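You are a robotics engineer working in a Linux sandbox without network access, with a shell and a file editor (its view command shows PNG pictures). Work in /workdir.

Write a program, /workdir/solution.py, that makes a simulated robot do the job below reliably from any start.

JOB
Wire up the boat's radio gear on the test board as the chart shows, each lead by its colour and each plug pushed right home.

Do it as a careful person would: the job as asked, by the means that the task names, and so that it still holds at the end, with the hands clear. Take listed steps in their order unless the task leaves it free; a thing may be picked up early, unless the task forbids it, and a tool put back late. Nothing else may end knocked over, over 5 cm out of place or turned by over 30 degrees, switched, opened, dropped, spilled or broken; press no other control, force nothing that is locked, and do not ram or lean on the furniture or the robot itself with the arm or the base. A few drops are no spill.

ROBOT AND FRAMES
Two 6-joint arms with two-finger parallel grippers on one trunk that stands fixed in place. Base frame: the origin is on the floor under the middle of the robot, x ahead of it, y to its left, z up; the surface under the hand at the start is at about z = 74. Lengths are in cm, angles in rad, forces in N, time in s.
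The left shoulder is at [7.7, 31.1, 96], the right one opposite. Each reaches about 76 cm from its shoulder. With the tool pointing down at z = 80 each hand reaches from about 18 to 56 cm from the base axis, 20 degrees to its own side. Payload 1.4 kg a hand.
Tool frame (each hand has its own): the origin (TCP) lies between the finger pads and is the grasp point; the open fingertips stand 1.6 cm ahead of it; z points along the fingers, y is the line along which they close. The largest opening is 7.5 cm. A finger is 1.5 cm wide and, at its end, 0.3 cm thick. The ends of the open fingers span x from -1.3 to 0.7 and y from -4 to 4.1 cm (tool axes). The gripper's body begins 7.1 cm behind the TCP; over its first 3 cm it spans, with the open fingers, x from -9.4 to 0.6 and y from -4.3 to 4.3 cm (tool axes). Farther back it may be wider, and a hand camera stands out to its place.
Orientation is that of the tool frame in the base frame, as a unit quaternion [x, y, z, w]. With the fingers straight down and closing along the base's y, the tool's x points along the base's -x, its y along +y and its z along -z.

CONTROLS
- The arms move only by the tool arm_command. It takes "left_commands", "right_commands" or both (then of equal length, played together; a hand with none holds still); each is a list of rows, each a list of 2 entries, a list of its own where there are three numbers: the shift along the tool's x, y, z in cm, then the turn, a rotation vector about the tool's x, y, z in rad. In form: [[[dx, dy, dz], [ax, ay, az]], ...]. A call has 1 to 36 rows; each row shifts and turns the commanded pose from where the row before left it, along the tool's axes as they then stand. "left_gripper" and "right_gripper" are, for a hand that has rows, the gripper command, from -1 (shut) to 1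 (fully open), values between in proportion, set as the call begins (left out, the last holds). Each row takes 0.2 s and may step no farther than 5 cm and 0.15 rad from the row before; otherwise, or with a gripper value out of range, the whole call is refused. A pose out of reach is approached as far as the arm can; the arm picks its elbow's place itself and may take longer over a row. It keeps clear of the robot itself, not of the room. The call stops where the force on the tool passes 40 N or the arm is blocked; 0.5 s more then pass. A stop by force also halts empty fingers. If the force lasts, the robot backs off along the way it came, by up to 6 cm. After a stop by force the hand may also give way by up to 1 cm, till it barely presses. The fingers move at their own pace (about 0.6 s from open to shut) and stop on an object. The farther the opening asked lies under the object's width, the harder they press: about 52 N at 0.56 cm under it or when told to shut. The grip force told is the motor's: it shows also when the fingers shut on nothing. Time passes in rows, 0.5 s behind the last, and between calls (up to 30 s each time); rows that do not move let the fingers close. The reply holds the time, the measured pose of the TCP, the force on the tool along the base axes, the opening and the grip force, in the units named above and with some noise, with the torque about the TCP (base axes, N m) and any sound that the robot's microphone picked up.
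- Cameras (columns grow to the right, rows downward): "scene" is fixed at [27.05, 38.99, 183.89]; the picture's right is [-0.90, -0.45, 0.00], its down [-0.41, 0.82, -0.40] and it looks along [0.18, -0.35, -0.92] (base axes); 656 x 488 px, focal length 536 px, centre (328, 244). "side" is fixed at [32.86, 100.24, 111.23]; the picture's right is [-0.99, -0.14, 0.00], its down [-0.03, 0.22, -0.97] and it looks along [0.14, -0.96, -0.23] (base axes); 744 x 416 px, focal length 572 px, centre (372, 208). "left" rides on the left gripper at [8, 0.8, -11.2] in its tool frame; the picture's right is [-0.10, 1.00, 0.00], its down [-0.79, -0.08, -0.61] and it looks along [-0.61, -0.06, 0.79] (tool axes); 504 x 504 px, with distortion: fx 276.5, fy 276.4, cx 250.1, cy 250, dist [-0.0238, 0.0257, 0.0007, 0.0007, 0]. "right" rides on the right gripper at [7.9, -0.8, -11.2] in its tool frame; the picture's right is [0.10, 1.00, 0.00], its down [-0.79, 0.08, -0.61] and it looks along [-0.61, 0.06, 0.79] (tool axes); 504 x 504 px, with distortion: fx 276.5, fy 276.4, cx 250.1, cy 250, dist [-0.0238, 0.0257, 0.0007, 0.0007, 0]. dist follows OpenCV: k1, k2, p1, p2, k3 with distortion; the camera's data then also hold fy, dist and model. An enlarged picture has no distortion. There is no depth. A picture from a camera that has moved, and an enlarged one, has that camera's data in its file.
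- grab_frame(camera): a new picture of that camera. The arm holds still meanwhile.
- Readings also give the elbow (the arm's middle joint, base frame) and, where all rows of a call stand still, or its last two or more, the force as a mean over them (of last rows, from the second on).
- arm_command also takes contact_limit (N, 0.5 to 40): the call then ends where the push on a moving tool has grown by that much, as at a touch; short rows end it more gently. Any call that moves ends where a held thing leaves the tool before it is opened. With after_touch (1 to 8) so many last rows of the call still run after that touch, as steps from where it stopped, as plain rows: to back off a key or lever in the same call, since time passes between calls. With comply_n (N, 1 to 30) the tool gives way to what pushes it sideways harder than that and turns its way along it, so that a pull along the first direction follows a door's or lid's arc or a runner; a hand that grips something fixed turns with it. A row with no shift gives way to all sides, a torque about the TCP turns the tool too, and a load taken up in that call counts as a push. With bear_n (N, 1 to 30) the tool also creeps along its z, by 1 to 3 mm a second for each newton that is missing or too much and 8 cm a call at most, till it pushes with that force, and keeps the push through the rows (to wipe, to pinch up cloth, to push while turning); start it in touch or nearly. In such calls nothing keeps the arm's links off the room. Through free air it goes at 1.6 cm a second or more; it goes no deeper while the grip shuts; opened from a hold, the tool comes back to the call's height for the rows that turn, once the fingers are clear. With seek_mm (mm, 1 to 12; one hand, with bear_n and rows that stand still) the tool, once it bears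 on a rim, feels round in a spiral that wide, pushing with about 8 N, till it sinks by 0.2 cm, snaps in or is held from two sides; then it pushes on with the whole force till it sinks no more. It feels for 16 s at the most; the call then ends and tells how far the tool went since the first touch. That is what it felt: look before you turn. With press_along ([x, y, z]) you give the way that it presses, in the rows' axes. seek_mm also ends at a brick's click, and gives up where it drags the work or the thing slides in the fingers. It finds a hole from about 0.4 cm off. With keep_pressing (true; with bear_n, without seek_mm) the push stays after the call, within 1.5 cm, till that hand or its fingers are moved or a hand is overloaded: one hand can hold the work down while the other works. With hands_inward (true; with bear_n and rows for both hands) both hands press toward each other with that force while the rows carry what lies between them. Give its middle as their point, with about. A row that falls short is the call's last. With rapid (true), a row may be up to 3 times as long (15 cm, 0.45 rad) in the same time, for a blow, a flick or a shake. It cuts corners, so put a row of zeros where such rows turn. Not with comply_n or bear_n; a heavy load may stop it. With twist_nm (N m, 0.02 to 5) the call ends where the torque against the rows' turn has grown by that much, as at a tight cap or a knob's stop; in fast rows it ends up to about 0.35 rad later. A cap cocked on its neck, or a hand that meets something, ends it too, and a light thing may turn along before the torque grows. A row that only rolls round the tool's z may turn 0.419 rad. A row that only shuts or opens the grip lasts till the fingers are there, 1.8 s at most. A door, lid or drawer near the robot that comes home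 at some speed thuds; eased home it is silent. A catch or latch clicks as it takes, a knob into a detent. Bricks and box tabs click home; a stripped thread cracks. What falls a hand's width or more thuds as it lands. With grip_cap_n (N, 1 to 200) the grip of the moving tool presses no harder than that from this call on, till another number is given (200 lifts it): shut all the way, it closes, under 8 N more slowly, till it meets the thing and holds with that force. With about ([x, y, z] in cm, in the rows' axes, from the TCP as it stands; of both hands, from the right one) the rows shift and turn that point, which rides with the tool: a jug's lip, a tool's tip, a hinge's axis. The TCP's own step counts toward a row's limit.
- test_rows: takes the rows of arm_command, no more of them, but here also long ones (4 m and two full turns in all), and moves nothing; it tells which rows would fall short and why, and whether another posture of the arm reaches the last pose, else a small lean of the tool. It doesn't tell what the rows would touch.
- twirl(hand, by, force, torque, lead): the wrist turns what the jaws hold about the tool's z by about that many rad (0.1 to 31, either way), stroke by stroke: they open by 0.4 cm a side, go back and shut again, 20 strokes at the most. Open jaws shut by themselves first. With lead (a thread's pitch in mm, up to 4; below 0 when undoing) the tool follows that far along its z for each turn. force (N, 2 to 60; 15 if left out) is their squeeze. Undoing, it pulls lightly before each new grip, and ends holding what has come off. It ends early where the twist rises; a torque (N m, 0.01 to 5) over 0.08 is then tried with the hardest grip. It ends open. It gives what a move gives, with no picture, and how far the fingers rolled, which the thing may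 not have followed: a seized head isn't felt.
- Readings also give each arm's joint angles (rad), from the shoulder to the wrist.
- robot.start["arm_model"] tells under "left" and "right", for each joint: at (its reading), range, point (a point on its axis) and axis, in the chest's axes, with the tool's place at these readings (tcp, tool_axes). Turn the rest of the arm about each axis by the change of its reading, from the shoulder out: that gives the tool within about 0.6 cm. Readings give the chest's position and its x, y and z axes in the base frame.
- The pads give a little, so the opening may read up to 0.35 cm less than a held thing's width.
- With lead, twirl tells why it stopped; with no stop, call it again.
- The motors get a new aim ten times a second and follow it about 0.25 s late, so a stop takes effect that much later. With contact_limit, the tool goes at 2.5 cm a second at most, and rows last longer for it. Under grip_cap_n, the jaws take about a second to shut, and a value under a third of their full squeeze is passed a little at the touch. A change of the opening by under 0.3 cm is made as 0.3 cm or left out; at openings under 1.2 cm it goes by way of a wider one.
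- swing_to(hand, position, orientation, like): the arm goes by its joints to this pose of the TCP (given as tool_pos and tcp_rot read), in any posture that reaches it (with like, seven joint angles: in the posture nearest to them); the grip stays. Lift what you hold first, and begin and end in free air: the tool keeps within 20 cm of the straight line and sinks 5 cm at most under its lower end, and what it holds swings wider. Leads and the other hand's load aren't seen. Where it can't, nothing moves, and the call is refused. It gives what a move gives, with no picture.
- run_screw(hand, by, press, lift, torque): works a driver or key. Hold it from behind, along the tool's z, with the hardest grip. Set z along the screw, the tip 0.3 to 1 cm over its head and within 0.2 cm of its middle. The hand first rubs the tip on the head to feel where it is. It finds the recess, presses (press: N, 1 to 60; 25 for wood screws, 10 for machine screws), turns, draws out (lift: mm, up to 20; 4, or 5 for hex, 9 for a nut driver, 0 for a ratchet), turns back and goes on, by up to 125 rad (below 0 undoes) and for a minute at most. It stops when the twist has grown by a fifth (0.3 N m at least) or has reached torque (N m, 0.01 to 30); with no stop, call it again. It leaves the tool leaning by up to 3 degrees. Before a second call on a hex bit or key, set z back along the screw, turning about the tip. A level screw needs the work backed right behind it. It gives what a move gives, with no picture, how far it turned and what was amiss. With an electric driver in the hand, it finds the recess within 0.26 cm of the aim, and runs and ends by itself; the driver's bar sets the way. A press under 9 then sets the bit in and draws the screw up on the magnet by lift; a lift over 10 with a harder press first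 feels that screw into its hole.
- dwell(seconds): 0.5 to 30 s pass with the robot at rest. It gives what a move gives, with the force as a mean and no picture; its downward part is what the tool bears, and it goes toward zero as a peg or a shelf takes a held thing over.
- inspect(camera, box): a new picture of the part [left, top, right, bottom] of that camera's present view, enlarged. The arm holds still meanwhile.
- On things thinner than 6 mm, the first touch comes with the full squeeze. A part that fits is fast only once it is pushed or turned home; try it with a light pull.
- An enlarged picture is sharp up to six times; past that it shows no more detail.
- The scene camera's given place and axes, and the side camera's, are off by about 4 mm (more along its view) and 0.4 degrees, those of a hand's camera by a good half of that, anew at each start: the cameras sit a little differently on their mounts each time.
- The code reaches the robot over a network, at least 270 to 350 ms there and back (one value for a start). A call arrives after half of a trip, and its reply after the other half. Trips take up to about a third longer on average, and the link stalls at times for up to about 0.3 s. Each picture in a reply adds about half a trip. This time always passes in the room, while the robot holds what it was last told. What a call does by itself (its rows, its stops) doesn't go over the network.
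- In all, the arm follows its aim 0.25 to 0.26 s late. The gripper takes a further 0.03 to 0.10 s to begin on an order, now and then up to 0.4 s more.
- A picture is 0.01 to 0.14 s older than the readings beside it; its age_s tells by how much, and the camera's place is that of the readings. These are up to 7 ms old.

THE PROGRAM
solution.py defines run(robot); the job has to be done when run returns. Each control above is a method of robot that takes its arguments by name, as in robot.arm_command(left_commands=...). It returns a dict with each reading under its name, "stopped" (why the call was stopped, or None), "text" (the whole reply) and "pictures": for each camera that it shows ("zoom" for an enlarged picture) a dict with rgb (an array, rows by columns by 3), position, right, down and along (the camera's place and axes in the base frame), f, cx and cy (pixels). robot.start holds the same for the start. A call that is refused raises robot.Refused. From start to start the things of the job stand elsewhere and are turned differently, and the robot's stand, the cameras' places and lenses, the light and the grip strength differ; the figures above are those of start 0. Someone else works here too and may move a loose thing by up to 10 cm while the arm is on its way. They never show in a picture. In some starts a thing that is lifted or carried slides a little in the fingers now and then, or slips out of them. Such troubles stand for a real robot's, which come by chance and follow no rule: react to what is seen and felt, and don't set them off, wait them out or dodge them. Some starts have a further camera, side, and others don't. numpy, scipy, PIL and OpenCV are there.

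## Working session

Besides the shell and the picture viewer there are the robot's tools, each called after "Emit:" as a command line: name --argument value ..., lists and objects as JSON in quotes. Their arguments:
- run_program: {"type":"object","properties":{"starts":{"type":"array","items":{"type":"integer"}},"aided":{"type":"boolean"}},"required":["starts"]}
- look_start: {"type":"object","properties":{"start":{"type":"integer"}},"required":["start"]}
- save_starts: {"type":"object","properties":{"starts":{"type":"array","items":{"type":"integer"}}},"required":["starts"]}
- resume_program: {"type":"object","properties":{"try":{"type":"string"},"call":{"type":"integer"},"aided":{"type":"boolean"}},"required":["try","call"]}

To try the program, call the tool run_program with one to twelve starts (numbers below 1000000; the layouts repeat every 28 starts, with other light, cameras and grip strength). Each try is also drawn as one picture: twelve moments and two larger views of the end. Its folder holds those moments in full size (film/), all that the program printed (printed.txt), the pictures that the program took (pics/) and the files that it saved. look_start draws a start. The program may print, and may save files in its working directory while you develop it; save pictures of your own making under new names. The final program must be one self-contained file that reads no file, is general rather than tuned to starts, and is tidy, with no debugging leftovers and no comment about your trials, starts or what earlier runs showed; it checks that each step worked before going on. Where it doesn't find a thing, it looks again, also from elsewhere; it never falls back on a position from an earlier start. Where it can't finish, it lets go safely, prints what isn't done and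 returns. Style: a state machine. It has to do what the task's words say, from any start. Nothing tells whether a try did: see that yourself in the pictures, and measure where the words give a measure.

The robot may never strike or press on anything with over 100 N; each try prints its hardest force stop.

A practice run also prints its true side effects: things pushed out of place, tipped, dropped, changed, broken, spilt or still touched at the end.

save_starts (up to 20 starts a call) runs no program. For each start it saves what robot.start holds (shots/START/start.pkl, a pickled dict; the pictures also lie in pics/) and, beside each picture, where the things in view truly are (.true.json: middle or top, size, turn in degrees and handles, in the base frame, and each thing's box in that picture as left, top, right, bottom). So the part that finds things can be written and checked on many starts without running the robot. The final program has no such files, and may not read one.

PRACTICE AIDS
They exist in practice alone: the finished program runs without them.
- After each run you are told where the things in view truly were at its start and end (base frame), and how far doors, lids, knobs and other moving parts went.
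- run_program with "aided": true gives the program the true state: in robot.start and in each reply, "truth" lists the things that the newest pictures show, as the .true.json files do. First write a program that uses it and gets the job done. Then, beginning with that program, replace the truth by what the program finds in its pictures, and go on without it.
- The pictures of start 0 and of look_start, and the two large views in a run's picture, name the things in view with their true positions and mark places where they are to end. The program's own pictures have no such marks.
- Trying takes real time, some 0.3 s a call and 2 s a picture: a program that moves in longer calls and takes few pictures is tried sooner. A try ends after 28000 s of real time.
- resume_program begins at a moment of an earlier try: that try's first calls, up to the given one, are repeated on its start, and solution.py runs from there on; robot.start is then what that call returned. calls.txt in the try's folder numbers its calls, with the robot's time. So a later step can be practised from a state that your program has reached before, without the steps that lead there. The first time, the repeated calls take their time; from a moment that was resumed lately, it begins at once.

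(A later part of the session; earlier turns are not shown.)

```bash
cd /workdir && sed -n 130,190p src/b_vision.py; cat src/c_arms.py src/d_plan.py
```

```text
        scores = sum(sample(cv2.GaussianBlur(likeness[row].astype(np.float32), (0, 0), 1),
                            view.project(shifts[:, None] + apply(turned(UP * yaw), points)) / 2,
                            cv2.BORDER_CONSTANT).sum(1) for row, points in patches.items())
        if scores.max() > best:
            best, board = scores.max(), frame(shifts[scores.argmax()]) @ turned(UP * yaw)
    view.tool = inverse(board) @ view.tool


def locate_steps(profiles, half):
    """In each row of values: where they fall most between neighbouring windows, counted
    from the row's middle, and by how much."""
    sums = np.cumsum(np.pad(profiles, ((0, 0), (1, 0))), 1)
    falls = (2 * sums[:, half:-half] - sums[:, :-2 * half] - sums[:, 2 * half:]) / half
    nearness = 1 - 0.25 * np.linspace(-1, 1, falls.shape[1]) ** 2
    at = (falls * nearness).argmax(1).clip(1, falls.shape[1] - 2)
    before, peak, after = (falls[np.arange(len(at)), at + step] for step in (-1, 0, 1))
    fraction = np.clip((before - after) / np.minimum(2 * (before - 2 * peak + after), -1e-6), -1, 1)
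    return at + fraction - (falls.shape[1] - 1) / 2, peak


def match_board_edges(view, free, reach):
    """The board's visible edge points, where the picture has them, their normals there,
    and which of them were found."""
    pixels = view.project(EDGE_POINTS)
    normals = unit(view.project(EDGE_POINTS + 0.05 * EDGE_TANGENTS) - pixels)[:, ::-1] * [1, -1]
    back, fore = (cast(view.eye, view.rays(pixels + step * normals))[0] for step in (-1.5, 1.5))
    shown = ((back != fore) & (cast(view.eye, EDGE_POINTS - view.eye)[1] > 0.99)
             & (sample(free, pixels[None], cv2.BORDER_CONSTANT)[0] > 0.99))
    points, pixels, normals = EDGE_POINTS[shown], pixels[shown], normals[shown]
    if len(points) == 0:
        return points, pixels, normals, np.zeros(0, bool)
    base = BOARD_SHADES[fore[shown]] * SHADE_WEIGHTS
    contrast = BOARD_SHADES[back[shown]] * SHADE_WEIGHTS - base
    scale = view.scale_at(points)
    window = max(0.25, 3.2 / np.median(scale))
    spacing = (reach + window) * scale / 30
    lines = pixels[:, None] + np.outer(spacing, np.arange(-30, 31))[..., None] * normals[:, None]
    shades = sample(view.shades, lines) * SHADE_WEIGHTS - base[:, None]
    profiles = (shades * contrast[:, None]).sum(-1) / (contrast ** 2).sum(-1)[:, None]
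    offsets, falls = locate_steps(profiles.clip(-0.5, 1.5), round(30 * window / (reach + window)))
    return points, pixels + (offsets * spacing)[:, None] * normals, normals, falls > 0.3


def fit_board(view, expected, slack):
    """Moves the view until the board's edges fit; returns the share that do. The hand is
    thought to be near `expected`, give or take `slack` for the board's place on the table."""
    spread = np.array([0.05 + slack / 50, 0.04, 0.04, 0.6 + slack, 0.6 + slack, 0.45])
    pivot, free = apply(expected, SKEW_PIVOT), view.unhidden()

    def place(state):
        view.tool = (frame(pivot + state[3:]) @ turned(UP * state[0]) @ turned([*state[1:3], 0])
                     @ frame(-pivot) @ expected)

    def errors():
        return ((view.project(points) - pixels) * normals).sum(1)

    def residuals(state):
        place(state)
        return np.r_[0.6 * robust(errors() / tolerance)[found], state / spread]

    turn = rotation_of(view.tool @ inverse(expected))
# ---------------------------------------------------------------------------- the arms
class Setback(Exception):
    """A step did not work; the job lets go, looks again and goes on."""


class Arm:
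    """One arm. Poses are in the board's frame and corrected for the error of the readings."""

    def __init__(self, rig, side):
        self.rig, self.side = rig, side
        self.skew = np.eye(4)                 # from the hand as read to the hand as it is
        self.aim = self.joints
        self.opening = FULL_OPENING
        self.white = None
        self.camera_shifts = []
        self.camera_mount = inverse(self.reading) @ self.camera_of(rig.reply['pictures'][side])
        self.lens = rig.reply['pictures'][side]

    @staticmethod
    def camera_of(picture):
        return frame(picture['position'],
                     np.stack([picture['right'], picture['down'], picture['along']], 1))

    @property
    def joints(self):
        return np.delete(np.array(self.rig.reply[self.side + '_joint angles'], float), 2)

    @property
    def reading(self):
        return frame(self.rig.reply[self.side + '_tool_pos'],
                     Rotation.from_quat(self.rig.reply[self.side + '_tcp_rot']).as_matrix())

    @property
    def pose(self):
        return inverse(self.rig.board) @ self.reading @ self.skew

    @property
    def width(self):
        return self.rig.reply[self.side + '_grip_width']

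    def solve(self, pose):
        return joints_for(self.side, self.rig.board @ pose @ inverse(self.skew))

    def margin(self, *poses):
        return min(joint_margin(self.solve(pose)) for pose in poses)

    def lag_at(self, pose):
        """What to add to the aim to make up for falling short of this pose."""
        return np.clip(self.solve(pose) - joints_for(self.side, self.reading), -0.1, 0.1)

    def push(self, pose, tool_point, force):
        return deflection(self.side, self.solve(pose), tool_point, self.rig.board[:3, :3] @ force)

    def swing(self, pose):
        """Goes by the joints through free air."""
        joints = np.clip(self.solve(pose), JOINT_MIN + 0.03, JOINT_MAX - 0.03)
        goal = tool_pose(self.side, joints)
        self.aim = self.rig.call(
            'swing_to', hand=self.side, position=goal[:3, 3].tolist(),
            orientation=Rotation.from_matrix(goal[:3, :3]).as_quat().tolist(),
            like=np.insert(joints, 2, 0).tolist()) and joints

    def track(self, poses, step=3.0, lag=0.0):
        """Aims, row by row, along straight lines from the present aim through the poses."""
        last = inverse(self.rig.board) @ tool_pose(self.side, self.aim - lag) @ self.skew
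        aims = []
        for pose in poses:
            move = inverse(last) @ pose
            count = int(max(np.linalg.norm(move[:3, 3]), np.linalg.norm(rotation_of(move)) * 25)
                        / step) + 1
            aims += [np.clip(self.solve(between(last, pose, (row + 1) / count)) + lag,
                             JOINT_MIN + 0.01, JOINT_MAX - 0.01) for row in range(count)]
            last = pose
        return aims

    def move(self, *poses, step=3.0, lag=0.0, rest=2):
        aims = self.track(poses, step, lag)
        self.rig.play({self: aims + aims[-1:] * rest})

    def set_opening(self, opening):
        self.opening = opening
        self.rig.play({self: [self.aim] * 4})

    def look(self, point=None, radius=None):
        """A picture from the hand's camera: all of it, or what lies round a point."""
        if point is None:
            picture = self.rig.call('grab_frame', camera=self.side)['pictures'][self.side]
        else:
            local = apply(inverse(self.pose @ self.camera_mount), point)
            half = min(self.lens['f'] * radius / np.linalg.norm(local), 240)
            size = np.array(self.lens['rgb'].shape[1::-1])
            middle = np.clip([self.lens['cx'], self.lens['cy']]
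                             + self.lens['f'] * local[:2] / max(local[2], 1), half, size - half)
            box = np.r_[middle - half, middle + half].round().astype(int).tolist()
            picture = self.rig.call('inspect', camera=self.side, box=box)['pictures']['zoom']
        if self.white is None:
            self.white = table_shade(picture['rgb'])
        shift = np.median(self.camera_shifts, 0) if self.camera_shifts else np.zeros(3)
        mount = frame(shift) @ inverse(self.reading) @ self.camera_of(picture)
        return View(picture, mount, self.pose, self.width, self.white)

    def believe(self, pose):
        """Takes the hand to be at this pose."""
        self.skew = inverse(self.reading) @ self.rig.board @ pose


class Rig:
    """The robot: its newest readings, both arms, and where the board stands before it."""

    def __init__(self, robot):
        self.robot, self.reply = robot, robot.start
        self.heard = ''
        self.board = None
        self.arms = [Arm(self, side) for side in SIDES]

    def other(self, arm):
        return self.arms[arm is self.arms[0]]

    def call(self, control, **arguments):
        try:
            reply = getattr(self.robot, control)(**arguments)
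        except self.robot.Refused as refusal:
            raise Setback(f'{control} was refused: {refusal}') from refusal
        self.heard += str(reply.get('heard') or '')
        if 'left_tool_pos' in reply:
            self.reply = reply
        if reply.get('stopped'):
            for arm in self.arms:
                arm.aim = arm.joints
            raise Setback(f'{control} stopped: {reply["stopped"]}')
        return reply

    def play(self, tracks):
        """Plays equally long lists of joint aims, one for each moving arm."""
        rows = {arm: [] for arm in tracks}
        poses = {arm: [tool_pose(arm.side, aim) for aim in [arm.aim] + aims]
                 for arm, aims in tracks.items()}
        for index in range(len(next(iter(tracks.values())))):
            pairs = {arm: path[index:index + 2] for arm, path in poses.items()}
            moves = [inverse(start) @ end for start, end in pairs.values()]
            count = int(max(max(np.linalg.norm(move[:3, 3]) / 4.8,
                                np.linalg.norm(rotation_of(move)) / 0.145) for move in moves)) + 1
            for (arm, pair), part in product(pairs.items(), range(count)):
                move = inverse(between(*pair, part / count)) @ between(*pair, (part + 1) / count)
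                rows[arm].append([move[:3, 3].tolist(), rotation_of(move).tolist()])
        for arm, aims in tracks.items():
            arm.aim = aims[-1]
        for first in range(0, len(next(iter(rows.values()))), 36):
            arguments = {}
            for arm in tracks:
                arguments[arm.side + '_commands'] = rows[arm][first:first + 36]
                arguments[arm.side + '_gripper'] = 2 * arm.opening / FULL_OPENING - 1
            self.call('arm_command', **arguments)


# ---------------------------------------------------------------------------- planning
HOVER = 4.5           # the hand looks at a plug from this far above its grip
CARRY_HEIGHT = 9.5
GATE_GAP = 5.0        # the hand looks at the board with the pin this far from it
RUN_UP_GAP = 2.6      # the pin is lined up in runs from this far before the socket
READY_GAP = 0.7       # to this far


def lifted(pose, height):
    return frame(UP * height) @ pose


def hand_spheres(opening):
    """Centres and radii that cover the fingers, the gripper, its camera and the wrist."""
    spheres = [[x, sign * (opening / 2 + thick), z, 0] for z, front, thick in FINGER_SECTIONS
               for x in (front, (front + 0.7) / 2, 0.7) for sign in (1, -1)]
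    spheres += [[x, y, -8.2, 1.1] for x in (-8.4, -4.4, -0.4) for y in (-3.4, 0, 3.4)]
    spheres += [[8, y, -11.2, 1.8] for y in (-0.8, 0.8)]
    spheres += [[-4.4, 0, z, 4.5] for z in (-13, -18, -23)]
    return np.array(spheres)


def room_for_hand(survey, pose, opening):
    spheres = hand_spheres(opening)
    return survey.clearance(apply(pose, spheres[:, :3]), spheres[:, 3])


@dataclass
class Grip:
    """A way to take something that lies on the table, the fingers' heels beside it."""
    arm: Arm
    pitch: float
    roll: float
    twist: float          # of the hand against the plug; the shutting fingers take it out
    backward: bool        # the hand heads toward the cord, not toward the pin
    opening: float
    cost: float = 0.0

    def pose(self, centre, yaw):
        """The hand's pose for a plug with this centre and yaw."""
        depth = (BODY_RADIUS - 0.8 * abs(np.sin(self.roll))) / np.cos(self.roll)
        return (frame(centre) @ turned(UP * (yaw + np.pi * self.backward)) @ turned(EX * self.roll)
                @ hand_pose([-0.3 if self.backward else -0.7, 0, -depth], 0, self.pitch,
                            tool_point=FINGER_HEEL))

    def onto(self, plug):
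        return self.pose(plug.centre, plug.yaw + self.twist)


def shortfall(value, wanted):
    return max(0.0, 1 - value / wanted) ** 2


def in_the_way(survey, plug, opening):
    """How much other cords and plugs lie where the fingers come down on a plug."""
    spots = apply(frame(plug.centre) @ turned(UP * plug.yaw),
                  [[x, y, 0] for x in (-1.2, -0.6, 0, 0.6) for y in (-1, 1)]
                  * np.array([1, opening / 2 + 0.15, 0]))
    others = [cord for colour, cord in survey.cords.items() if colour != plug.colour]
    across = apply(frame(plug.centre) @ turned(UP * plug.yaw),
                   [[x, y, 0] for x in np.arange(-1.2, 0.7, 0.2)
                    for y in np.arange(-opening / 2 - 0.4, opening / 2 + 0.5, 0.2)])
    return (sum(look_up(cord, across).mean() for cord in others) * 12
            + np.mean(look_up(survey.room, spots) < 0) * 2)


def grips_for(survey, plug, arm, backward):
    """The ways in which this arm can take this plug, the best first."""
    grips = []
    for pitch, roll, twist in product((35, 42), (0, 7, -7, 14, -14), (0, 12, -12, 24, -24)):
        for opening in (3.2, 2.4)[:1 + (abs(twist) < 20)]:
            grip = Grip(arm, rad(pitch), rad(roll), rad(twist), backward, opening)
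            pose = grip.onto(plug)
            margin = arm.margin(pose, lifted(pose, CARRY_HEIGHT))
            if margin < 0.07:
                break
            room = room_for_hand(survey, pose, opening)
            if room > 0:
                grip.cost = ((pitch - 35) / 25 + (roll / 12) ** 2 + (twist / 20) ** 2
                             + (3.2 - opening) + 3 * shortfall(margin, 0.3)
                             + 4 * shortfall(room, 1.5) + in_the_way(survey, plug, opening))
                grips.append(grip)
    return sorted(grips, key=lambda grip: grip.cost)


def socket_point(socket):
    return np.array([0, socket, SOCKET_HEIGHT])


def plugging_cost(arm, pitch, socket):
    """How awkward it is for this arm to push a plug into this socket; None if it cannot."""
    grip = Grip(arm, pitch, 0, 0, False, 0)
    seat = grip.pose(socket_point(socket) - EX * BODY_LENGTH / 2, 0)
    pushing = arm.solve(seat) + arm.push(seat, FINGER_HEEL, 24 * EX)
    margin = min(arm.margin(seat, frame([-GATE_GAP - 2, 0, 6]) @ seat), joint_margin(pushing) + 0.1)
    bearing = abs(arm.solve(seat)[4] - np.pi / 2)
    return None if margin < 0.1 else 3 * shortfall(margin, 0.3) + 2 * bearing ** 2


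def holding_pose(survey, arm, socket):
    """Where the shut fingers of this arm best press the board down while the other hand
    pushes at this socket: on a module's flat top, as upright as the arm's length allows."""
    shoulder = apply(inverse(arm.rig.board), [6, 30 * SIDES[arm.side], 96])
    options = []
    for box in BOARD_BOXES[1:]:
        for y, pitch in product(np.linspace(box[1] + 2.2, box[4] - 2.2, 4), range(20, 66, 5)):
            apart = (y - socket) * SIDES[arm.side]
            spot = np.array([2, y, box[5]])
            pose = hand_pose(spot, np.arctan2(*(spot - shoulder)[1::-1]), rad(pitch),
                             tool_point=FINGER_HEEL)
            if apart > 16 and arm.margin(pose, lifted(pose, 9)) > 0.12:
                room = room_for_hand(survey, lifted(pose, 1.5), 0)
                options.append((abs(apart - 22) / 6 + pitch / 20 + 5 * shortfall(room, 1.2), pose))
    return min(options, key=lambda option: option[0])[1] if options else None


@dataclass
class Task:
    plug: Plug
    grip: Grip
    cost: float
    socket: float = None


def plugging_tasks(survey, rig, plug):
    """The ways to take this plug as it lies and put it into a free socket of its lead."""
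    mates = [other for other in survey.plugs if other.colour == plug.colour and other is not plug]
    free = [socket for socket in CHART[plug.colour] if socket not in survey.seated]
    if len(free) == 2 and plug.centre[0] > 0:
        return
    for arm in rig.arms:
        grips = grips_for(survey, plug, arm, False)
        for pitch, socket in product({grip.pitch for grip in grips}, free):
            cost = plugging_cost(arm, pitch, socket)
            if cost is None or holding_pose(survey, rig.other(arm), socket) is None:
                continue
            grip = next(grip for grip in grips if grip.pitch == pitch)
            for mate in mates:
                slack = CORD_LENGTH[plug.colour] - np.linalg.norm(mate.centre - socket_point(socket))
                cost += max(0, slack) / 8
            yield Task(plug, grip, cost + grip.cost, socket)
```

```bash
cd /workdir && cat src/e_job.py dev/wrap.py dev/draw.py dev/replay.py dev/layouts.py dev/data.py
```

```text
# ---------------------------------------------------------------------------- the job
PUSH_FORCES = (13, 17, 21, 26)
HOLD_FORCE = 20
AIM_OFFSETS = [(0, 0), (0, 0.15), (0, -0.15), (0.15, 0), (-0.15, 0), (0, 0.3), (0, -0.3)]


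class Job:
    """The state machine. Each state is a method that returns the next state."""

    def __init__(self, robot):
        self.rig = Rig(robot)
        self.seated = {}          # socket: colour of the plug that is home in it
        self.survey = None
        self.task = None
        self.hold = None          # the held plug's frame in the hand's
        self.rounds = 0

    def run(self, state=None):
        state = state or self.look_over
        while state:
            dev_state(self, state)  # dev
            try:
                state = state()
            except Setback as setback:
                print(f'{state.__name__}: {setback}')
                state = None if state == self.recover else self.recover

    # ------------------------------------------------------------------------ looking
    def lookout(self, arm, back=0.0, inward=0.0):
        return hand_pose([-21 - back, SIDES[arm.side] * (24 - inward), 27], 0, rad(15))

    def park(self, arm):
        pose = hand_pose([27, SIDES[arm.side] * 36, 101], 0, rad(15))
        arm.swing(inverse(self.rig.board) @ pose)

    def view_of_board(self, arm, first):
        for back, inward in ((0, 0), (0, 8), (3, 14)):
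            arm.swing(self.lookout(arm, back, inward))
            arm.move(self.lookout(arm, back, inward), rest=1)
            view = arm.look()
            expected = view.tool
            share = 0 if first else fit_board(view, expected, 1)
            if share < 0.65:
                view.tool = expected
                search_board(view, 16, 0.35)
                share = fit_board(view, view.tool, 3)
            dev('view', arm.side, share)  # dev
            if share > 0.6:
                return view
        raise Setback('the board is not to be seen')

    def look_over(self):
        """Looks at the board and the table with both hands."""
        rig, first = self.rig, self.rig.board is None
        if first:
            rig.board = on_table(50, -5, 0)
        for arm in rig.arms:
            if arm.opening:
                arm.set_opening(0)
        views = [self.view_of_board(arm, first) for arm in rig.arms]
        hands = [arm.reading for arm in rig.arms]

        def misfit(place):
            skews = [inverse(hand) @ on_table(*place) @ view.tool for hand, view in zip(hands, views)]
            return np.concatenate([np.r_[(apply(skew, SKEW_PIVOT) - SKEW_PIVOT) / 0.5,
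                                         rotation_of(skew) / 0.05] for skew in skews])

        rig.board = on_table(*best_fit(misfit, [*rig.board[:2, 3], 0]))
        for arm, view in zip(rig.arms, views):
            arm.believe(view.tool)
        self.survey = Survey(views, self.seated)
        dev_survey(self)  # dev
        return self.choose

    def choose(self):
        self.rounds += 1
        tasks = [task for plug in self.survey.plugs
                 for task in plugging_tasks(self.survey, self.rig, plug)]
        if not tasks or self.rounds > 12:
            return None
        self.task = min(tasks, key=lambda task: task.cost)
        dev_task(self.task)  # dev
        return self.take

    # ------------------------------------------------------------------------ taking
    def find_below(self, arm, plug, radius):
        """Where the plug lies that the hand hovers over."""
        view = arm.look(plug.centre + UP * 0.8, radius + 2.5)
        if len(arm.camera_shifts) < 5:
            shift = camera_shift(view)
            dev('camera shift', shift)  # dev
            if shift is not None:
                before = np.median(arm.camera_shifts, 0) if arm.camera_shifts else 0
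                arm.camera_shifts.append(before + shift)
                view.mount = frame(np.median(arm.camera_shifts, 0) - before) @ view.mount
        offsets = np.arange(-radius, radius + 0.1, 0.2)
        places = plug.centre + np.array([[x, y, 0] for x in offsets for y in offsets])
        for found in find_plugs(view, plug.colour, places):
            if abs(wrap(found.yaw - plug.yaw)) < 0.6:
                state, share = fit_plug(view, plug.colour, np.r_[found.centre, found.yaw, 0],
                                        np.array([1, 1, 0.3, 0.3, 0.05]))
                dev('hover', found.score, state[:3] - plug.centre, np.degrees([state[3] - plug.yaw, state[4]]), share)  # dev
                if share > 0.35:
                    return Plug(plug.colour, state[:3], state[3])
        raise Setback(f'the {plug.colour} plug is not where it was')

    def take(self):
        plug, grip = self.task.plug, self.task.grip
        arm = grip.arm
        self.park(self.rig.other(arm))
        arm.set_opening(grip.opening)
        arm.swing(lifted(grip.onto(plug), 14))
        arm.move(lifted(grip.onto(plug), HOVER + 2))
        lag = arm.lag_at(lifted(grip.onto(plug), HOVER + 2))
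        arm.move(lifted(grip.onto(plug), HOVER), step=1, lag=lag)
        plug = self.find_below(arm, plug, 3.5)
        goal = grip.onto(plug)
        for _ in range(4):
            arm.move(lifted(goal, HOVER), lifted(goal, 1.8), step=1, lag=lag)
            lag = lag + arm.lag_at(lifted(goal, 1.8))
            error = (inverse(frame(plug.centre) @ turned(UP * plug.yaw))
                     @ frame(arm.pose[:3, 3] - goal[:3, 3] - UP * 1.8 + plug.centre))[:3, 3]
            dev('above', error)  # dev
            if np.linalg.norm(error) < 0.3:
                break
        arm.move(lifted(goal, -0.6), step=0.5, lag=lag)
        dev('down', arm.pose[:3, 3] - goal[:3, 3], self.rig.reply[arm.side + '_contact_force'])  # dev
        arm.set_opening(0)
        dev('shut', arm.pose[:3, 3] - goal[:3, 3], arm.width)  # dev
        arm.move(lifted(goal, 4), step=1.5, lag=lag)
        self.hold = inverse(grip.pose(np.zeros(3), 0))
        self.check_hold()
        return self.carry

    def check_hold(self, view=None):
        """Measures how the plug sits in the fingers."""
        arm, grip = self.task.grip.arm, self.task.grip
        if not 0.85 < arm.width < 1.3:
            raise Setback(f'the fingers hold no plug (opening {arm.width} cm)')
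        view = view or arm.look(apply(arm.pose @ self.hold, EX * 0.3), 2.1)
        pose, view.tool = view.tool, grip.pose(np.zeros(3), 0)
        last = view.tool @ self.hold
        start = np.r_[last[:3, 3], np.arctan2(last[1, 0], last[0, 0]), np.arcsin(last[2, 0])]
        state, share = fit_plug(view, self.task.plug.colour, np.zeros(5),
                                np.array([0.5, 0.15, 0.08, 0.08, 0.15]), start, held=True)
        dev('hold', state[:3], np.degrees(state[3:]), share, arm.width)  # dev
        self.hold, view.tool = inverse(view.tool) @ plug_frame(state), pose
        if share < 0.35:
            raise Setback('the plug does not show in the fingers')

    # ------------------------------------------------------------------------ plugging
    @property
    def pin(self):
        """The tip of the held plug's pin, in the hand's frame."""
        return apply(self.hold, EX * (BODY_LENGTH / 2 + PIN_LENGTH[self.task.plug.colour]))

    def facing(self, point):
        """The hand's pose that has the pin's tip at a point and square to the board."""
        upright = hand_pose(np.zeros(3), 0, self.task.grip.pitch)
        axis = upright[:3, :3] @ self.hold[:3, 0]
        return frame(point) @ turned(np.cross(axis, EX)) @ upright @ frame(-self.pin)

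    def carry(self):
        arm = self.task.grip.arm
        gate = self.facing([-GATE_GAP, self.task.socket, CARRY_HEIGHT])
        high = lifted(arm.pose, CARRY_HEIGHT - apply(arm.pose, self.pin)[2])
        front = frame(EX * min(0, -8 - high[0, 3])) @ high
        arm.move(high, front, gate)
        return self.sight_socket

    def sight_socket(self):
        arm = self.task.grip.arm
        view = arm.look()
        share = fit_board(view, view.tool, 0.5)
        dev('gate', share, view.tool[:3, 3] - arm.pose[:3, 3], np.degrees(rotation_of(view.tool @ inverse(arm.pose))))  # dev
        if share < 0.5:
            raise Setback('the board is not where it was')
        arm.believe(view.tool)
        self.check_hold()
        return self.steady_board

    def steady_board(self):
        """Sets the other hand's shut fingers on the board."""
        holder = self.rig.other(self.task.grip.arm)
        self.holding = holding_pose(self.survey, holder, self.task.socket)
        holder.swing(lifted(self.holding, 9))
        holder.move(lifted(self.holding, 4), step=2)
        lag = holder.lag_at(lifted(self.holding, 4))
        holder.move(lifted(self.holding, -0.7), step=1, lag=lag)
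        dev('holder', apply(holder.pose, FINGER_HEEL) - apply(self.holding, FINGER_HEEL), apply(self.holding, FINGER_HEEL))  # dev
        self.socket, self.lag, self.misses = socket_point(self.task.socket), 0.0, 0
        return self.approach

    def pin_offset(self):
        return apply(self.task.grip.arm.pose, self.pin) - self.socket

    def sight(self, span):
        """Measures the plug in the fingers and the socket's ring in one picture."""
        view = self.task.grip.arm.look(self.socket - EX * 2.0, 2.2 + span)
        self.check_hold(view)
        centre, share = fit_ring(view, search_ring(view, self.socket, span) if span else self.socket)
        dev('ring', centre - socket_point(self.task.socket), share)  # dev
        if share > 0.2:
            self.socket = centre
        return share

    def approach(self):
        arm = self.task.grip.arm
        for span in (0.9, 0.9, 1.3):
            goal = self.facing(self.socket - EX * RUN_UP_GAP)
            arm.move(frame(-EX * 1.5) @ goal, step=1.5, lag=self.lag, rest=0)
            arm.move(goal, step=0.5, lag=self.lag)
            self.lag = self.lag + arm.lag_at(goal)
            dev('first', self.pin_offset())  # dev
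            if self.sight(span) > 0.55:
                return self.line_up
        raise Setback('the socket does not show')

    def line_up(self):
        """Runs the pin up to the socket, again and again, until it comes to rest before it."""
        arm = self.task.grip.arm
        aside = np.r_[0, AIM_OFFSETS[self.misses]]
        sighted = False
        for run in range(10):
            goal = self.facing(self.socket + aside - EX * READY_GAP)
            arm.move(frame(EX * (READY_GAP - RUN_UP_GAP)) @ goal, step=1, lag=self.lag, rest=1)
            arm.move(goal, step=0.3, lag=self.lag)
            self.lag = self.lag + arm.lag_at(goal) * (0.9 if run < 2 else 0.6)
            if not sighted and np.linalg.norm((self.pin_offset() - aside)[1:]) < 0.25:
                self.sight(0)
                sighted = True
            dev('run', self.pin_offset())  # dev
            if sighted and np.linalg.norm((self.pin_offset() - aside)[1:]) < 0.06 + 0.01 * run:
                return self.enter
        raise Setback('the pin does not come to rest before its socket')

    def feel(self, aside):
        """Moves the pin on with a light push; how far beyond the face it gets."""
        arm = self.task.grip.arm
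        goal = self.facing(self.socket + aside + EX * 0.5)
        arm.move(goal, step=0.2, lag=self.lag)
        dev('enter', self.pin_offset(), self.rig.reply[arm.side + '_contact_force'])  # dev
        self.rig.play({arm: [arm.aim + arm.push(goal, self.pin, EX * force)
                             for force in (1, 2, 3, 4, 5, 5, 5)]})
        dev('feel', self.pin_offset(), self.rig.reply[arm.side + '_contact_force'])  # dev
        return self.pin_offset()[0]

    def enter(self):
        if self.feel(np.r_[0, AIM_OFFSETS[self.misses]]) > 0.35:
            return self.push_home
        self.misses += 1
        if self.misses == len(AIM_OFFSETS):
            raise Setback('the pin does not find its socket')
        return self.line_up

    def push_home(self):
        arm, colour = self.task.grip.arm, self.task.plug.colour
        holder = self.rig.other(arm)
        goal = self.facing(self.socket + EX * PIN_LENGTH[colour] * 0.8)
        rest, holder_rest = arm.solve(goal) + self.lag, holder.aim
        press = holder.push(self.holding, FINGER_HEEL, -UP * HOLD_FORCE)
        for force in PUSH_FORCES:
            self.rig.heard = ''
            push = arm.push(goal, self.pin, (EX - 0.12 * UP) * force)
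            rows = np.arange(22)
            self.rig.play({
                holder: [holder_rest + press * share
                         for share in np.interp(rows, (-1, 4, 16, 20), (0, 1, 1, 0))],
                arm: [rest + push * share
                      for share in np.interp(rows, (0, 3, 10, 14, 18), (4 / force, 4 / force, 1, 1, 0))]})
            dev('push', force, self.pin_offset(), self.rig.heard, apply(holder.pose, FINGER_HEEL) - apply(self.holding, FINGER_HEEL))  # dev
            if 'snap' in self.rig.heard or 'click' in self.rig.heard:
                self.seated[self.task.socket] = colour
                return self.let_go
        raise Setback(f'the {colour} plug does not go home')

    def let_go(self):
        arm = self.task.grip.arm
        holder = self.rig.other(arm)
        pose = arm.pose
        arm.move(pose, lag=self.lag, rest=0)
        arm.set_opening(2.6)
        arm.move(frame([-0.6, 0, 3]) @ pose, frame([-4, 0, 12]) @ pose, step=1.5, lag=self.lag, rest=0)
        holder.move(lifted(self.holding, 10), rest=0)
        return self.look_over

    def recover(self):
        for arm in self.rig.arms:
            arm.set_opening(3)
            arm.move(frame([-3, 0, 12]) @ arm.pose)
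        self.rounds += 3
        return self.look_over


def run(robot):
    Job(robot).run()


# ======================= dev only =======================
import pickle as _pk, time as _tm, traceback as _tb
np.set_printoptions(precision=2, suppress=True, linewidth=220)
_LOG = []; _OUT = open('dev.txt', 'w'); _T0 = _tm.time(); _NS = [0]
class _P(_pk.Pickler):
    def persistent_id(s, o): return o.__name__ if isinstance(o, type) and globals().get(o.__name__) is o and o.__module__ == __name__ else None
    def reducer_override(s, o):
        if type(o).__module__ == __name__ and not isinstance(o, type): return object.__new__, (type(o),), o.__dict__
        return NotImplemented
class U(_pk.Unpickler):
    def persistent_load(s, n): return globals()[n]
def dev(*a):
    print(len(_LOG), *[('%.2f' % x if isinstance(x, (float, np.floating)) else x) for x in a], file=_OUT, flush=True)
def dev_state(job, state):
    dev('==', state.__name__, 'real %.0f' % (_tm.time() - _T0), 't', job.rig.reply.get('time_s'))
    if state.__name__ in ('look_over', 'choose', 'line_up'):
        r = job.rig.robot; job.rig.robot = None; sv = job.survey
        if state.__name__ == 'look_over': job.survey = None
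        if state.__name__ == 'look_over' or DEV_FULL: _P(open('state%d.pkl' % len(_LOG), 'wb')).dump((job, state.__name__))
        job.rig.robot = r; job.survey = sv
def dev_survey(job):
    from PIL import Image
    Image.fromarray(draw_survey(job.survey)).save('map%02d.png' % _NS[0]); _NS[0] += 1
    b = job.rig.board
    dev('board', b[:2, 3], np.degrees(rotation_of(b)[2]), 'skews', *[np.r_[a.skew[:3, 3], np.degrees(rotation_of(a.skew))] for a in job.rig.arms])
    dev('plugs', *['%s(%.1f,%.1f,%.0f|%.2f)' % (p.colour[0], *p.centre[:2], np.degrees(p.yaw), p.score) for p in job.survey.plugs], 'seated', list(job.seated))
def dev_task(t):
    g = t.grip
    dev('TASK', t.plug.colour, t.plug.centre[:2], np.degrees(t.plug.yaw).round(), g.arm.side, np.degrees([g.pitch, g.roll, g.twist]), g.backward, g.opening, 'cost', t.cost, 'socket', t.socket, getattr(t, 'spot', None))
class _Robot:
    def __init__(s, r): s.r = r; s.start = r.start; s.Refused = r.Refused
    def __getattr__(s, n):
        def f(**k):
            try: r = getattr(s.r, n)(**k)
            except s.Refused as e: dev('REFUSED', n, e); raise
            _LOG.append((n, k, dict(r)))
            if r.get('stopped'): dev('STOPPED', n, r['stopped'])
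            if r.get('heard'): dev('heard', r['heard'])
            return r
        return f
_print = print
def print(*a, **k):
    _print(*a, **k)
    if 'file' not in k: _print(len(_LOG), '!!', *a, file=_OUT, flush=True)
def run(robot):
    r = _Robot(robot)
    try:
        if DEV_RESUME:
            job, st = U(open(DEV_RESUME, 'rb')).load(); job.rig.robot = r
            for k, v in vars(Job.__new__(Job)).items(): job.__dict__.setdefault(k, v)
            job.run(getattr(job, st))
        else: Job(r).run()
    except Exception: dev(_tb.format_exc()); _print(_tb.format_exc()[-600:])
    dev('END real %.0f' % (_tm.time() - _T0))
    _pk.dump([('start', {}, dict(robot.start))] + _LOG, open('log.pkl', 'wb'))
def draw_survey(sv,k=1):
    pts=map_points(.3);im=np.zeros(pts.shape,np.float32);best=np.zeros(pts.shape[:2])
    for v in sv.views:
        px=v.project(pts);ok=(sample(v.unhidden(),px,cv2.BORDER_CONSTANT)>.99)&(v.scale_at(pts)>best);best[ok]=v.scale_at(pts)[ok];im[ok]=sample(v.rgb,px)[ok]
    im=im.astype('u1')
    for m,c in[(sv.room>0,(255,255,255))]+[(d<0,c) for (h,d),c in zip(sv.obstacles,[(0,255,255),(255,0,255),(255,128,0)])]:
        cv2.drawContours(im,cv2.findContours(m.astype('u1'),cv2.RETR_LIST,cv2.CHAIN_APPROX_NONE)[0],-1,c,1)
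    im=cv2.resize(im,None,fx=k,fy=k)
    def P(p): return tuple(int(a) for a in (((np.asarray(p)[:2]-MAP_ORIGIN)/CELL+.5)*k)[::-1])
    for p in sv.plugs: cv2.circle(im,P(p.centre),9*k,(0,0,0),1);cv2.line(im,P(p.centre+2*direction(p.yaw)),P(p.centre+5*direction(p.yaw)),(0,0,0),1)
    return np.ascontiguousarray(im[::-1,::-1])
"""capture(run) replays a run's own solution.py against its log; returns [(call, fn, view-state, args, kw, result)]"""
import sys,os,glob,pickle,copy,io,contextlib
sys.path.insert(0,'/workdir/dev')
from data import load
from tile import tile
def current():
    G={'__name__':'cur'};sys.modules['cur']=type(sys)('cur');G=sys.modules['cur'].__dict__
    exec(''.join(open(f).read() for f in sorted(glob.glob('/workdir/src/*.py')))+open('/workdir/dev/draw.py').read(),G);G['np'].set_printoptions(precision=2,suppress=True,linewidth=220);return G
def capture(run,names=('fit_plug','fit_ring','fit_board','camera_shift')):
    d=glob.glob(f'/workdir/runs/{run}*')[0];log=load(run);cwd=os.getcwd();os.makedirs('/tmp/rp',exist_ok=True);os.chdir('/tmp/rp')
    sys.modules['old']=type(sys)('old');G=sys.modules['old'].__dict__;exec(open(d+'/solution.py').read(),G);out=[];n=[0]
    class Ref(Exception): pass
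    class R:
        start=log[0][2];Refused=Ref
        def __getattr__(s,name):
            def f(**k):
                n[0]+=1
                if n[0]>=len(log) or log[n[0]][0]!=name: raise KeyboardInterrupt
                return log[n[0]][2]
            return f
    def wrap(name):
        f=G[name]
        def g(view,*a,**k):
            st=dict(view.__dict__);st['rgb']=st['rgb'].astype('f2');st['shades']=st['shades'].astype('f2');r=f(view,*a,**k);out.append((n[0],name,st,a,k,r));return r
        G[name]=g
    for x in names: wrap(x)
    G['dev_survey']=G['dev_state']=lambda *a:0
    try:
        with contextlib.redirect_stdout(io.StringIO()): G['run'](R())
    except KeyboardInterrupt: pass
    os.chdir(cwd);return out
def cached(run):
    f=f'/tmp/cap_{run}.pkl'
    if not os.path.exists(f): pickle.dump(capture(run),open(f,'wb'))
    return pickle.load(open(f,'rb'))
def view_of(G,st):
    v=object.__new__(G['View']);v.__dict__.update(st);v.rgb=v.rgb.astype('f4');v.shades=v.shades.astype('f4');return v
def dots(im,px,c,r=1.2):
    import cv2
    for p in px: cv2.circle(im,(int(p[0]*16),int(p[1]*16)),int(r*16),c,-1,cv2.LINE_AA,4)
def refit(G,rec,gain=1.5):
    np=G['np'];n,name,st,a,k,r0=rec;v=view_of(G,st);im=np.clip(v.rgb*gain,0,255).astype('u1');r=G[name](v,*a,**k)
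    if name=='fit_plug': dots(im,G['plug_outline'](v,r[0])[1],(0,255,255))
    if name=='fit_ring': t=np.arange(36)/36*6.283;dots(im,v.project(r[0]+G['RING_RADIUS']*np.stack([0*t,np.cos(t),np.sin(t)],1)),(0,255,255))
    if name=='fit_board':
        P,q,nn,ok=G['match_board_edges'](v,v.unhidden(),.25);dots(im,v.project(P[~ok]),(255,0,255),.8);dots(im,v.project(P[ok]),(0,255,0),.8)
    return r,im,v
import json,glob,numpy as np
def things(s):
    T={}
    for f in glob.glob(f'/workdir/shots/{s}/pics/*.true.json'):
        j=json.load(open(f)); j=j if isinstance(j,list) else j.get('things',j)
        for t in j: T[(t['name'],tuple(t['centre']))]=t
    return list(T.values())
if __name__=='__main__':
  np.set_printoptions(precision=1,suppress=True,linewidth=220)
  for s in range(28):
    T=things(s)
    b=[t for t in T if t['name']=='radio test board']
    if not b: print(s,'no board');continue
    b=b[0];a=np.radians(b['yaw']+90)
    M=np.array([[np.cos(a),np.sin(a)],[-np.sin(a),np.cos(a)]]);o=np.array(b['centre'][:2])-5*M[0]
    out=f'{s:2d} o={o} yaw={b["yaw"]+90:3.0f} '
    for c in('blue','yellow','green','red'):
        P=sorted([(M@(np.array(t['centre'][:2])-o)).tolist()+[(t['yaw']+90-np.degrees(a)+180)%360-180] for t in T if t['name']==c+' plug'],key=lambda p:-p[1] if c in('blue','yellow') else p[0])
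        out+=c[0]+':'+''.join('(%.1f,%.0f,%.0f)'%tuple(p) for p in P)+' '
    for t in T:
        if t['name'] in('scrap tray',) or 'boat' in t['name'] or 'hull' in t['name']: out+=f' {t["name"][:5]}{M@(np.array(t["centre"][:2])-o)}'
    print(out)
import pickle,glob,numpy as np
def load(d): return pickle.load(open(glob.glob(f'/workdir/runs/{d}*')[0]+'/log.pkl','rb'))
RUNS=['015_start1']+['016_start%d'%s for s in(22,30,36,37,42,48)]
def truth(log):
    T={}
    for n,k,r in log:
        for t in r.get('truth',[]) or []: T[(t['name'],tuple(t['centre']))]=t
    return list(T.values())
def board(T):
    b=[t for t in T if t['name']=='radio test board'][0];a=np.radians(b['yaw']+90)
    return np.r_[np.array(b['centre'][:2])-5*np.array([np.cos(a),np.sin(a)]),a]
def views(d):
    log=load(d);last=log[0][2];out=[]
    for i,(n,k,r) in enumerate(log):
        if 'left_tool_pos' in r: last=r
        if n in('grab_frame','inspect') and k['camera'] in('left','right'): out.append((i,k['camera'],list(r['pictures'].values())[0],last))
    return out,truth(log)
```

```bash
cd /workdir && python dev/layouts.py; ls runs; ls start0/pics
```

```text
 0 o=[50.9 -3. ] yaw=  7 b:(-3.3,21,82)(-8.2,-15,-98) y:(-9.0,24,77)(-17.9,-16,-103) g:(-10.3,30,168)(25.4,22,-13) r:(-16.9,-27,161)(17.4,-38,-19)  scrap[-7.  45.2]
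1 no board
 2 o=[ 48.1 -15.9] yaw=  2 b:(-21.2,14,115)(-10.8,-19,-99) y:(-11.8,21,107)(-18.8,-16,-55) g:(-6.4,33,171)(29.8,28,-9) r:(-13.1,-38,-172)(22.6,-33,8)  scrap[-13.1  42.4]
3 no board
 4 o=[ 47.4 -10.3] yaw=  1 b:(-9.2,19,87)(-11.1,-17,-93) y:(-15.3,15,88)(-16.9,-26,-92) g:(-11.4,30,178)(25.2,29,-2) r:(-12.0,-25,177)(24.0,-27,-3)  scrap[-13.2  41.5]
 5 o=[50.4 -4.6] yaw= -3 b:(-14.7,13,93)(-13.0,-24,-87) y:(-6.6,24,90)(-6.7,-17,-90) g:(-18.7,27,-176)(17.9,30,4) r:(-9.9,-30,-171)(25.7,-24,9)  scrap[-19.   39.7]
 6 o=[ 52.2 -15. ] yaw=  9 b:(-7.0,13,81)(-12.7,-24,-99) y:(-6.6,22,73)(-18.7,-17,-107) g:(-5.6,29,176)(30.8,27,-4) r:(-22.7,-33,-178)  scrap[-7.1 42.6]
7 no board
 8 o=[47. -6.] yaw=-10 b:(-20.9,16,102)(-5.7,-17,-69) y:(-19.4,23,109)(-11.2,-17,-72) g:(-14.0,24,-167)(21.6,32,13) r:(-6.2,-33,-168)(29.2,-26,12)  scrap[-20.6  39.1]
9 no board
10 o=[48.6 -5.7] yaw= -7 b:(-13.2,9,103)(-5.1,-27,-77) y:(-18.4,13,93)(-16.6,-28,-87) g:(-22.8,30,-180)(13.8,30,0) r:(-15.0,-36,-172)(20.7,-31,8)  scrap[-20.1  39.5] launc[-8.4 55.1]
11 o=[45.8 -5.9] yaw= -3 b:(-9.0,25,96)(-5.2,-12,-84) y:(-17.6,16,90)(-17.2,-25,-90) g:(-18.1,31,-178)(18.5,32,2) r:(-13.3,-35,-168)(22.1,-28,12)  scrap[-14.5  41.2]
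12 o=[45.5 -7.4] yaw= -8 b:(-10.1,19,97)(-5.9,-17,-83) y:(-15.8,21,96)(-11.8,-20,-84) g:(-13.3,30,178)(23.3,29,-2) r:(-8.5,-32,-180)(27.6,-32,0)  scrap[-18.   41.3]
13 no board
14 no board
15 o=[48.5  2.4] yaw= -6 b:(-14.0,12,106)(-3.9,-23,-74) y:(-20.4,15,93)(-18.0,-26,-87) g:(-21.8,33,-177)(14.8,35,3) r:(-12.1,-32,179)(24.0,-33,-1)  scrap[-19.5  41.8]
16 o=[48.5 -1.1] yaw= -6 b:(-7.8,19,93)(-5.7,-18,-87) y:(-11.6,17,89)(-12.3,-24,-91) g:(-10.5,26,-173)(25.8,30,7) r:(-8.0,-31,-167)(27.0,-22,14)  scrap[-14.4  40.8]
17 o=[46.9 -3.7] yaw= -4 b:(-5.6,13,88)(-6.6,-23,-92) y:(-14.7,13,90)(-14.5,-29,-90) g:(-14.9,29,175)(21.6,26,-5) r:(-5.9,-30,172)(29.9,-35,-8)  scrap[-16.1  38.6]
18 o=[48.5 -1.3] yaw= -2 b:(-11.9,17,96)(-8.3,-20,-84) y:(-11.4,24,101)(-3.3,-16,-79) g:(-20.2,27,-172)(16.1,33,8) r:(-15.4,-36,-173)(20.4,-31,7)  scrap[-16.5  41.8]
19 o=[49.4 -4.1] yaw=  0 b:(-6.2,21,89)(-6.7,-16,-91) y:(-14.5,16,87)(-16.7,-25,-93) g:(-6.6,32,179) r:(-6.1,-31,177)  scrap[-10.9  40.1]
20 o=[ 49.9 -14.8] yaw=  7 b:(-3.5,25,83)(-8.0,-11,-97) y:(-13.0,21,95)(-9.7,-20,-85) g:(-10.7,29,178)(25.8,28,-2) r:(-10.9,-35,-177)(25.2,-33,3)  scrap[-6.4 41.9]
21 o=[45.2 -7.1] yaw= -7 b:(-11.3,21,101)(-4.4,-15,-79) y:(-17.7,18,95)(-14.1,-23,-85) g:(-19.5,31,-174)(16.9,35,6) r:(-5.8,-29,-167)(29.4,-21,13)  scrap[-16.9  41.3]
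22 no board
23 o=[ 47.9 -15. ] yaw=  4 b:(-3.8,16,84)(-7.9,-20,-96) y:(-8.8,16,82)(-14.8,-25,-98) g:(-9.4,32,174)(27.0,28,-6) r:(-15.2,-30,-178)(21.0,-29,2)  scrap[-6.5 41.6]
24 no board
25 o=[49.4  0.8] yaw= -1 b:(-14.4,6,103)(-6.2,-30,-77) y:(-14.9,26,90)(-14.9,-15,-90) g:(-6.6,24,-179)(30.0,25,1) r:(-15.7,-33,173)(20.2,-38,-7)  scrap[-16.6  39.9]
26 o=[ 46.  -11.5] yaw= -1 b:(-4.4,16,89)(-5.2,-21,-91) y:(-12.8,23,83)(-17.7,-18,-97) g:(-4.1,35,174) r:(-16.0,-31,173)(19.9,-36,-7)  scrap[-13.2  42.3]
27 o=[48.8 -5. ] yaw= -6 b:(-14.5,10,109)(-3.9,-26,-73) y:(-12.5,20,88)(-13.6,-21,-92) g:(-19.7,25,-171)(16.4,30,9) r:(-14.7,-30,-178)(21.5,-28,2)  scrap[-19.5  39.2]
003_start0
004_start0
005_start0
006_start23
007_start23
008_start23
009_start23
010_start23
011_start23
012_start23
013_start23
014_start1
014_start13
014_start14
014_start2
014_start20
014_start22
014_start24
014_start26
014_start3
014_start7
014_start8
014_start9
015_start1
016_start22
016_start30
016_start36
016_start37
016_start42
016_start48
017_start23
018_start23
019_start23
000_left.json
000_left.png
000_right.json
000_right.png
000_scene.json
000_scene.png
000_side.json
000_side.png
```

View /workdir/start0/pics/000_scene.png

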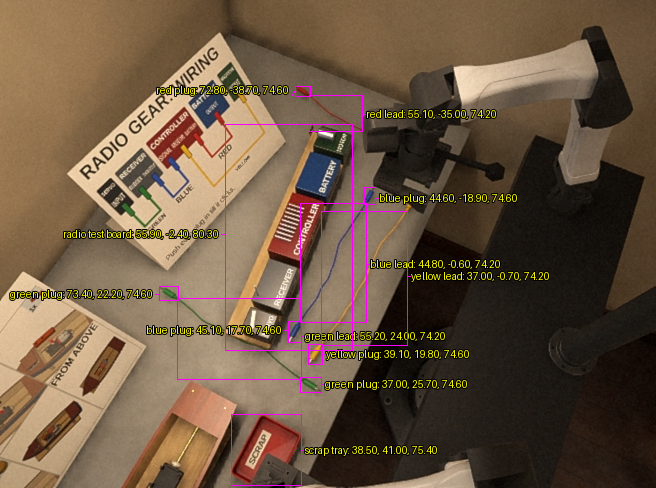

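```bash
cd /workdir && ls runs/019_start23 runs/019_start23/pics | head -60; cat runs/019_start23/dev.txt | cut -c1-220 | head -130
```

```text
runs/019_start23:
calls.txt
dev.txt
film
film.png
log.pkl
map00.png
map01.png
map02.png
pics
printed.txt
solution.py
state0.pkl
state180.pkl
state339.pkl

runs/019_start23/pics:
000_left.json
000_left.png
000_right.json
000_right.png
000_scene.json
000_scene.png
000_side.json
000_side.png
006_left.json
006_left.png
010_right.json
010_right.png
018_zoom.json
018_zoom.png
024_zoom.json
024_zoom.png
027_right.json
027_right.png
028_zoom.json
028_zoom.png
035_zoom.json
035_zoom.png
042_zoom.json
042_zoom.png
056_zoom.json
056_zoom.png
071_zoom.json
071_zoom.png
082_zoom.json
082_zoom.png
106_zoom.json
106_zoom.png
127_zoom.json
127_zoom.png
137_zoom.json
137_zoom.png
155_zoom.json
155_zoom.png
172_zoom.json
172_zoom.png
191_zoom.json
191_zoom.png
199_zoom.json
0 == look_over real 0 t 0.00
5 view left 0.77
8 view right 0.83
8 board [ 48.3  -14.76] 2.68 skews [-0.37 -0.19 -0.04 -0.06 -2.85 -3.23] [ 0.    0.25 -0.2  -0.48 -0.65  0.28]
8 plugs y(-14.8,-25.0,-96|1.29) y(-9.2,15.6,78|1.28) b(-7.8,-20.0,-96|1.24) b(-3.8,16.4,78|1.25) g(-9.6,32.0,174|1.27) r(-14.6,-30.8,-174|1.29) r(21.8,-29.4,0|1.20) seated []
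8 == choose real 8 t 11.20
8 TASK yellow [-14.8 -25. ] -96.00 right [35.  0.  0.] False 3.20 cost 0.04 socket -22.80 None
8 == take real 9 t 11.20
14 camera shift [-0.06  0.03 -0.01]
14 hover 1.30 [ 0.33 -0.27  0.26] [-1.32  0.76] 0.87
15 above [-0.06  0.03  0.09]
16 down [-0.08  0.06 -0.09] [-1.1, 2.2, 7.4]
17 shut [ 0.24 -0.05 -0.11] 1.07
19 hold [0.06 0.01 0.02] [-0.06  3.56] 0.83 1.07
19 == carry real 20 t 32.10
20 == sight_socket real 24 t 37.50
21 gate 0.54 [ 0.12  0.15 -0.19] [-0.89 -1.09 -0.83]
22 hold [-0.08  0.03  0.01] [-0.15  3.62] 0.83 1.07
22 == steady_board real 26 t 37.50
25 holder [-0.05 -0.41 -0.13] [ 2.   -0.97  7.  ]
25 == approach real 30 t 45.20
27 first [-2.95 -0.25  0.3 ]
28 hold [-0.1   0.03  0.01] [-0.06  3.58] 0.86 1.07
28 ring [ 0.01  0.38 -0.09] 0.71
28 == line_up real 36 t 49.10
30 run [-0.43 -0.31  0.2 ]
33 hold [-0.05  0.06  0.01] [0.03 3.45] 0.83 1.07
33 ring [ 0.01  0.46 -0.13] 0.44
33 run [-0.65  0.04  0.09]
35 run [-0.85  0.11 -0.06]
37 run [-0.87  0.11 -0.09]
39 run [-0.89  0.12 -0.13]
41 run [-0.63  0.04  0.06]
41 == enter real 67 t 75.30
44 hold [-0.05  0.06  0.01] [0.03 3.47] 0.83 1.07
44 ring [ 0.02  0.42 -0.14] 0.49
44 run [-0.86  0.13 -0.12]
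46 run [-0.61  0.01  0.1 ]
48 run [-0.89  0.04 -0.12]
50 run [-0.66 -0.02  0.06]
51 enter [-0.08  0.04  0.07] [-5.0, 0.0, 2.9]
52 feel [0.26 0.07 0.16] [-9.9, -1.0, 0.3]
55 hold [-0.06  0.02  0.02] [-0.08  4.67] 0.86 1.07
55 ring [ 0.01  0.38 -0.14] 0.42
55 run [-0.61  0.01  0.22]
57 run [-0.58  0.02  0.51]
59 run [-0.79  0.03  0.14]
60 enter [-0.13  0.01  0.13] [-5.1, 1.0, 3.5]
61 feel [0.19 0.05 0.25] [-7.8, -0.7, -0.3]
64 hold [-0.21  0.03  0.01] [0.11 3.75] 0.86 1.07
64 ring [ 0.03  0.38 -0.17] 0.49
64 run [-0.71  0.08 -0.1 ]
66 run [-1.06 -0.06 -0.44]
68 run [-0.88 -0.08 -0.35]
70 run [-0.81 -0.09 -0.31]
72 run [-0.6  -0.15 -0.05]
74 run [-0.62 -0.12 -0.05]
76 run [-0.97 -0.01 -0.32]
78 run [-0.74 -0.06 -0.14]
79 enter [-0.23  0.08  0.09] [-5.1, 0.2, 3.1]
80 feel [0.1  0.07 0.21] [-8.0, -0.5, 0.8]
83 hold [-0.07  0.02  0.02] [-0.05  4.8 ] 0.86 1.08
83 ring [ 0.02  0.43 -0.11] 0.42
83 run [-0.4   0.08  0.07]
85 run [-0.58  0.14  0.26]
87 run [-0.99  0.27 -0.03]
89 run [-0.67  0.27  0.06]
91 run [-0.75  0.28 -0.01]
93 run [-0.45  0.18  0.14]
95 run [-0.62  0.17  0.03]
96 enter [-0.15 -0.03  0.05] [-5.5, -0.4, 3.5]
97 feel [0.22 0.01 0.18] [-7.9, -0.4, 0.2]
100 hold [-0.16  0.07  0.01] [-0.13  4.84] 0.83 1.09
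100 ring [ 0.02  0.44 -0.14] 0.61
100 run [-0.79 -0.27 -0.06]
102 run [-0.73 -0.26  0.02]
104 run [-0.75 -0.18 -0.02]
105 enter [-0.18 -0.06 -0.14] [-3.8, -0.6, 0.9]
106 feel [-0.04 -0.06 -0.08] [-9.3, -0.5, 2.1]
109 hold [-0.06  0.05  0.02] [-0.1   5.19] 0.86 1.09
109 ring [ 0.04  0.42 -0.13] 0.47
109 run [-0.76  0.08  0.09]
111 run [-0.55  0.04  0.44]
113 run [-0.85  0.11  0.23]
115 run [-0.55  0.04  0.44]
117 run [-0.47 -0.01  0.49]
119 run [-0.75  0.06  0.31]
120 enter [-0.08  0.02  0.17] [-4.3, -0.3, 0.8]
121 feel [0.21 0.04 0.27] [-6.1, -0.3, -0.6]
124 hold [-0.12  0.06  0.02] [-0.03  3.94] 0.83 1.09
124 ring [ 0.06  0.4  -0.15] 0.51
124 run [-0.66  0.07 -0.16]
126 run [-1.01 -0.18 -0.5 ]
128 run [-0.96 -0.1  -0.5 ]
130 run [-0.52 -0.15 -0.21]
132 run [-0.92 -0.   -0.47]
134 run [-0.77  0.02 -0.39]
135 enter [-0.12 -0.01 -0.09] [-6.0, -0.4, 3.4]
136 feel [ 0.08  0.02 -0.01] [-10.7, 0.0, 3.5]
139 hold [-0.13  0.05  0.01] [-0.11  3.95] 0.86 1.09
139 ring [ 0.07  0.46 -0.15] 0.40
139 run [-0.52  0.14  0.13]
141 run [-0.72  0.38 -0.03]
143 run [-0.64  0.39  0.06]
145 run [-0.73  0.37  0.07]
147 run [-0.88  0.44 -0.04]
149 run [-0.78  0.4  -0.02]
150 enter [-0.22  0.31 -0.16] [-3.9, -1.0, 0.0]
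151 feel [-0.04  0.36 -0.11] [-8.8, 0.1, 1.3]
153 run [-0.8  -0.46 -0.21]
156 hold [-0.11  0.05  0.02] [-0.03  4.18] 0.83 1.09
156 ring [ 0.09  0.44 -0.11] 0.40
156 run [-0.63 -0.45  0.09]
158 run [-0.69 -0.35  0.03]
159 enter [-0.13 -0.15 -0.  ] [-4.5, 1.3, 0.9]
160 feel [0.11 0.02 0.15] [-5.7, -0.2, -1.3]
160 CAP [-0.66 -0.02  0.06  0.26  0.07  0.16]
160 CAP [-0.79  0.03  0.14  0.19  0.05  0.25]
160 CAP [-0.74 -0.06 -0.14  0.1   0.07  0.21]
160 CAP [-0.62  0.17  0.03  0.22  0.01  0.18]
160 CAP [-0.75 -0.18 -0.02 -0.04 -0.06 -0.08]
160 CAP [-0.75  0.06  0.31  0.21  0.04  0.27]
160 CAP [-0.77  0.02 -0.39  0.08  0.02 -0.01]
160 CAP [-0.78  0.4  -0.02 -0.04  0.36 -0.11]
160 CAP [-0.69 -0.35  0.03  0.11  0.02  0.15]
163 hold [-0.08  0.06  0.02] [0.1  5.58] 0.86 1.09
163 ring [ 0.07  0.42 -0.13] 0.51
163 run [-0.74  0.17  0.06]
165 run [-0.56  0.12  0.35]
167 run [-0.65  0.17 -0.02]
```

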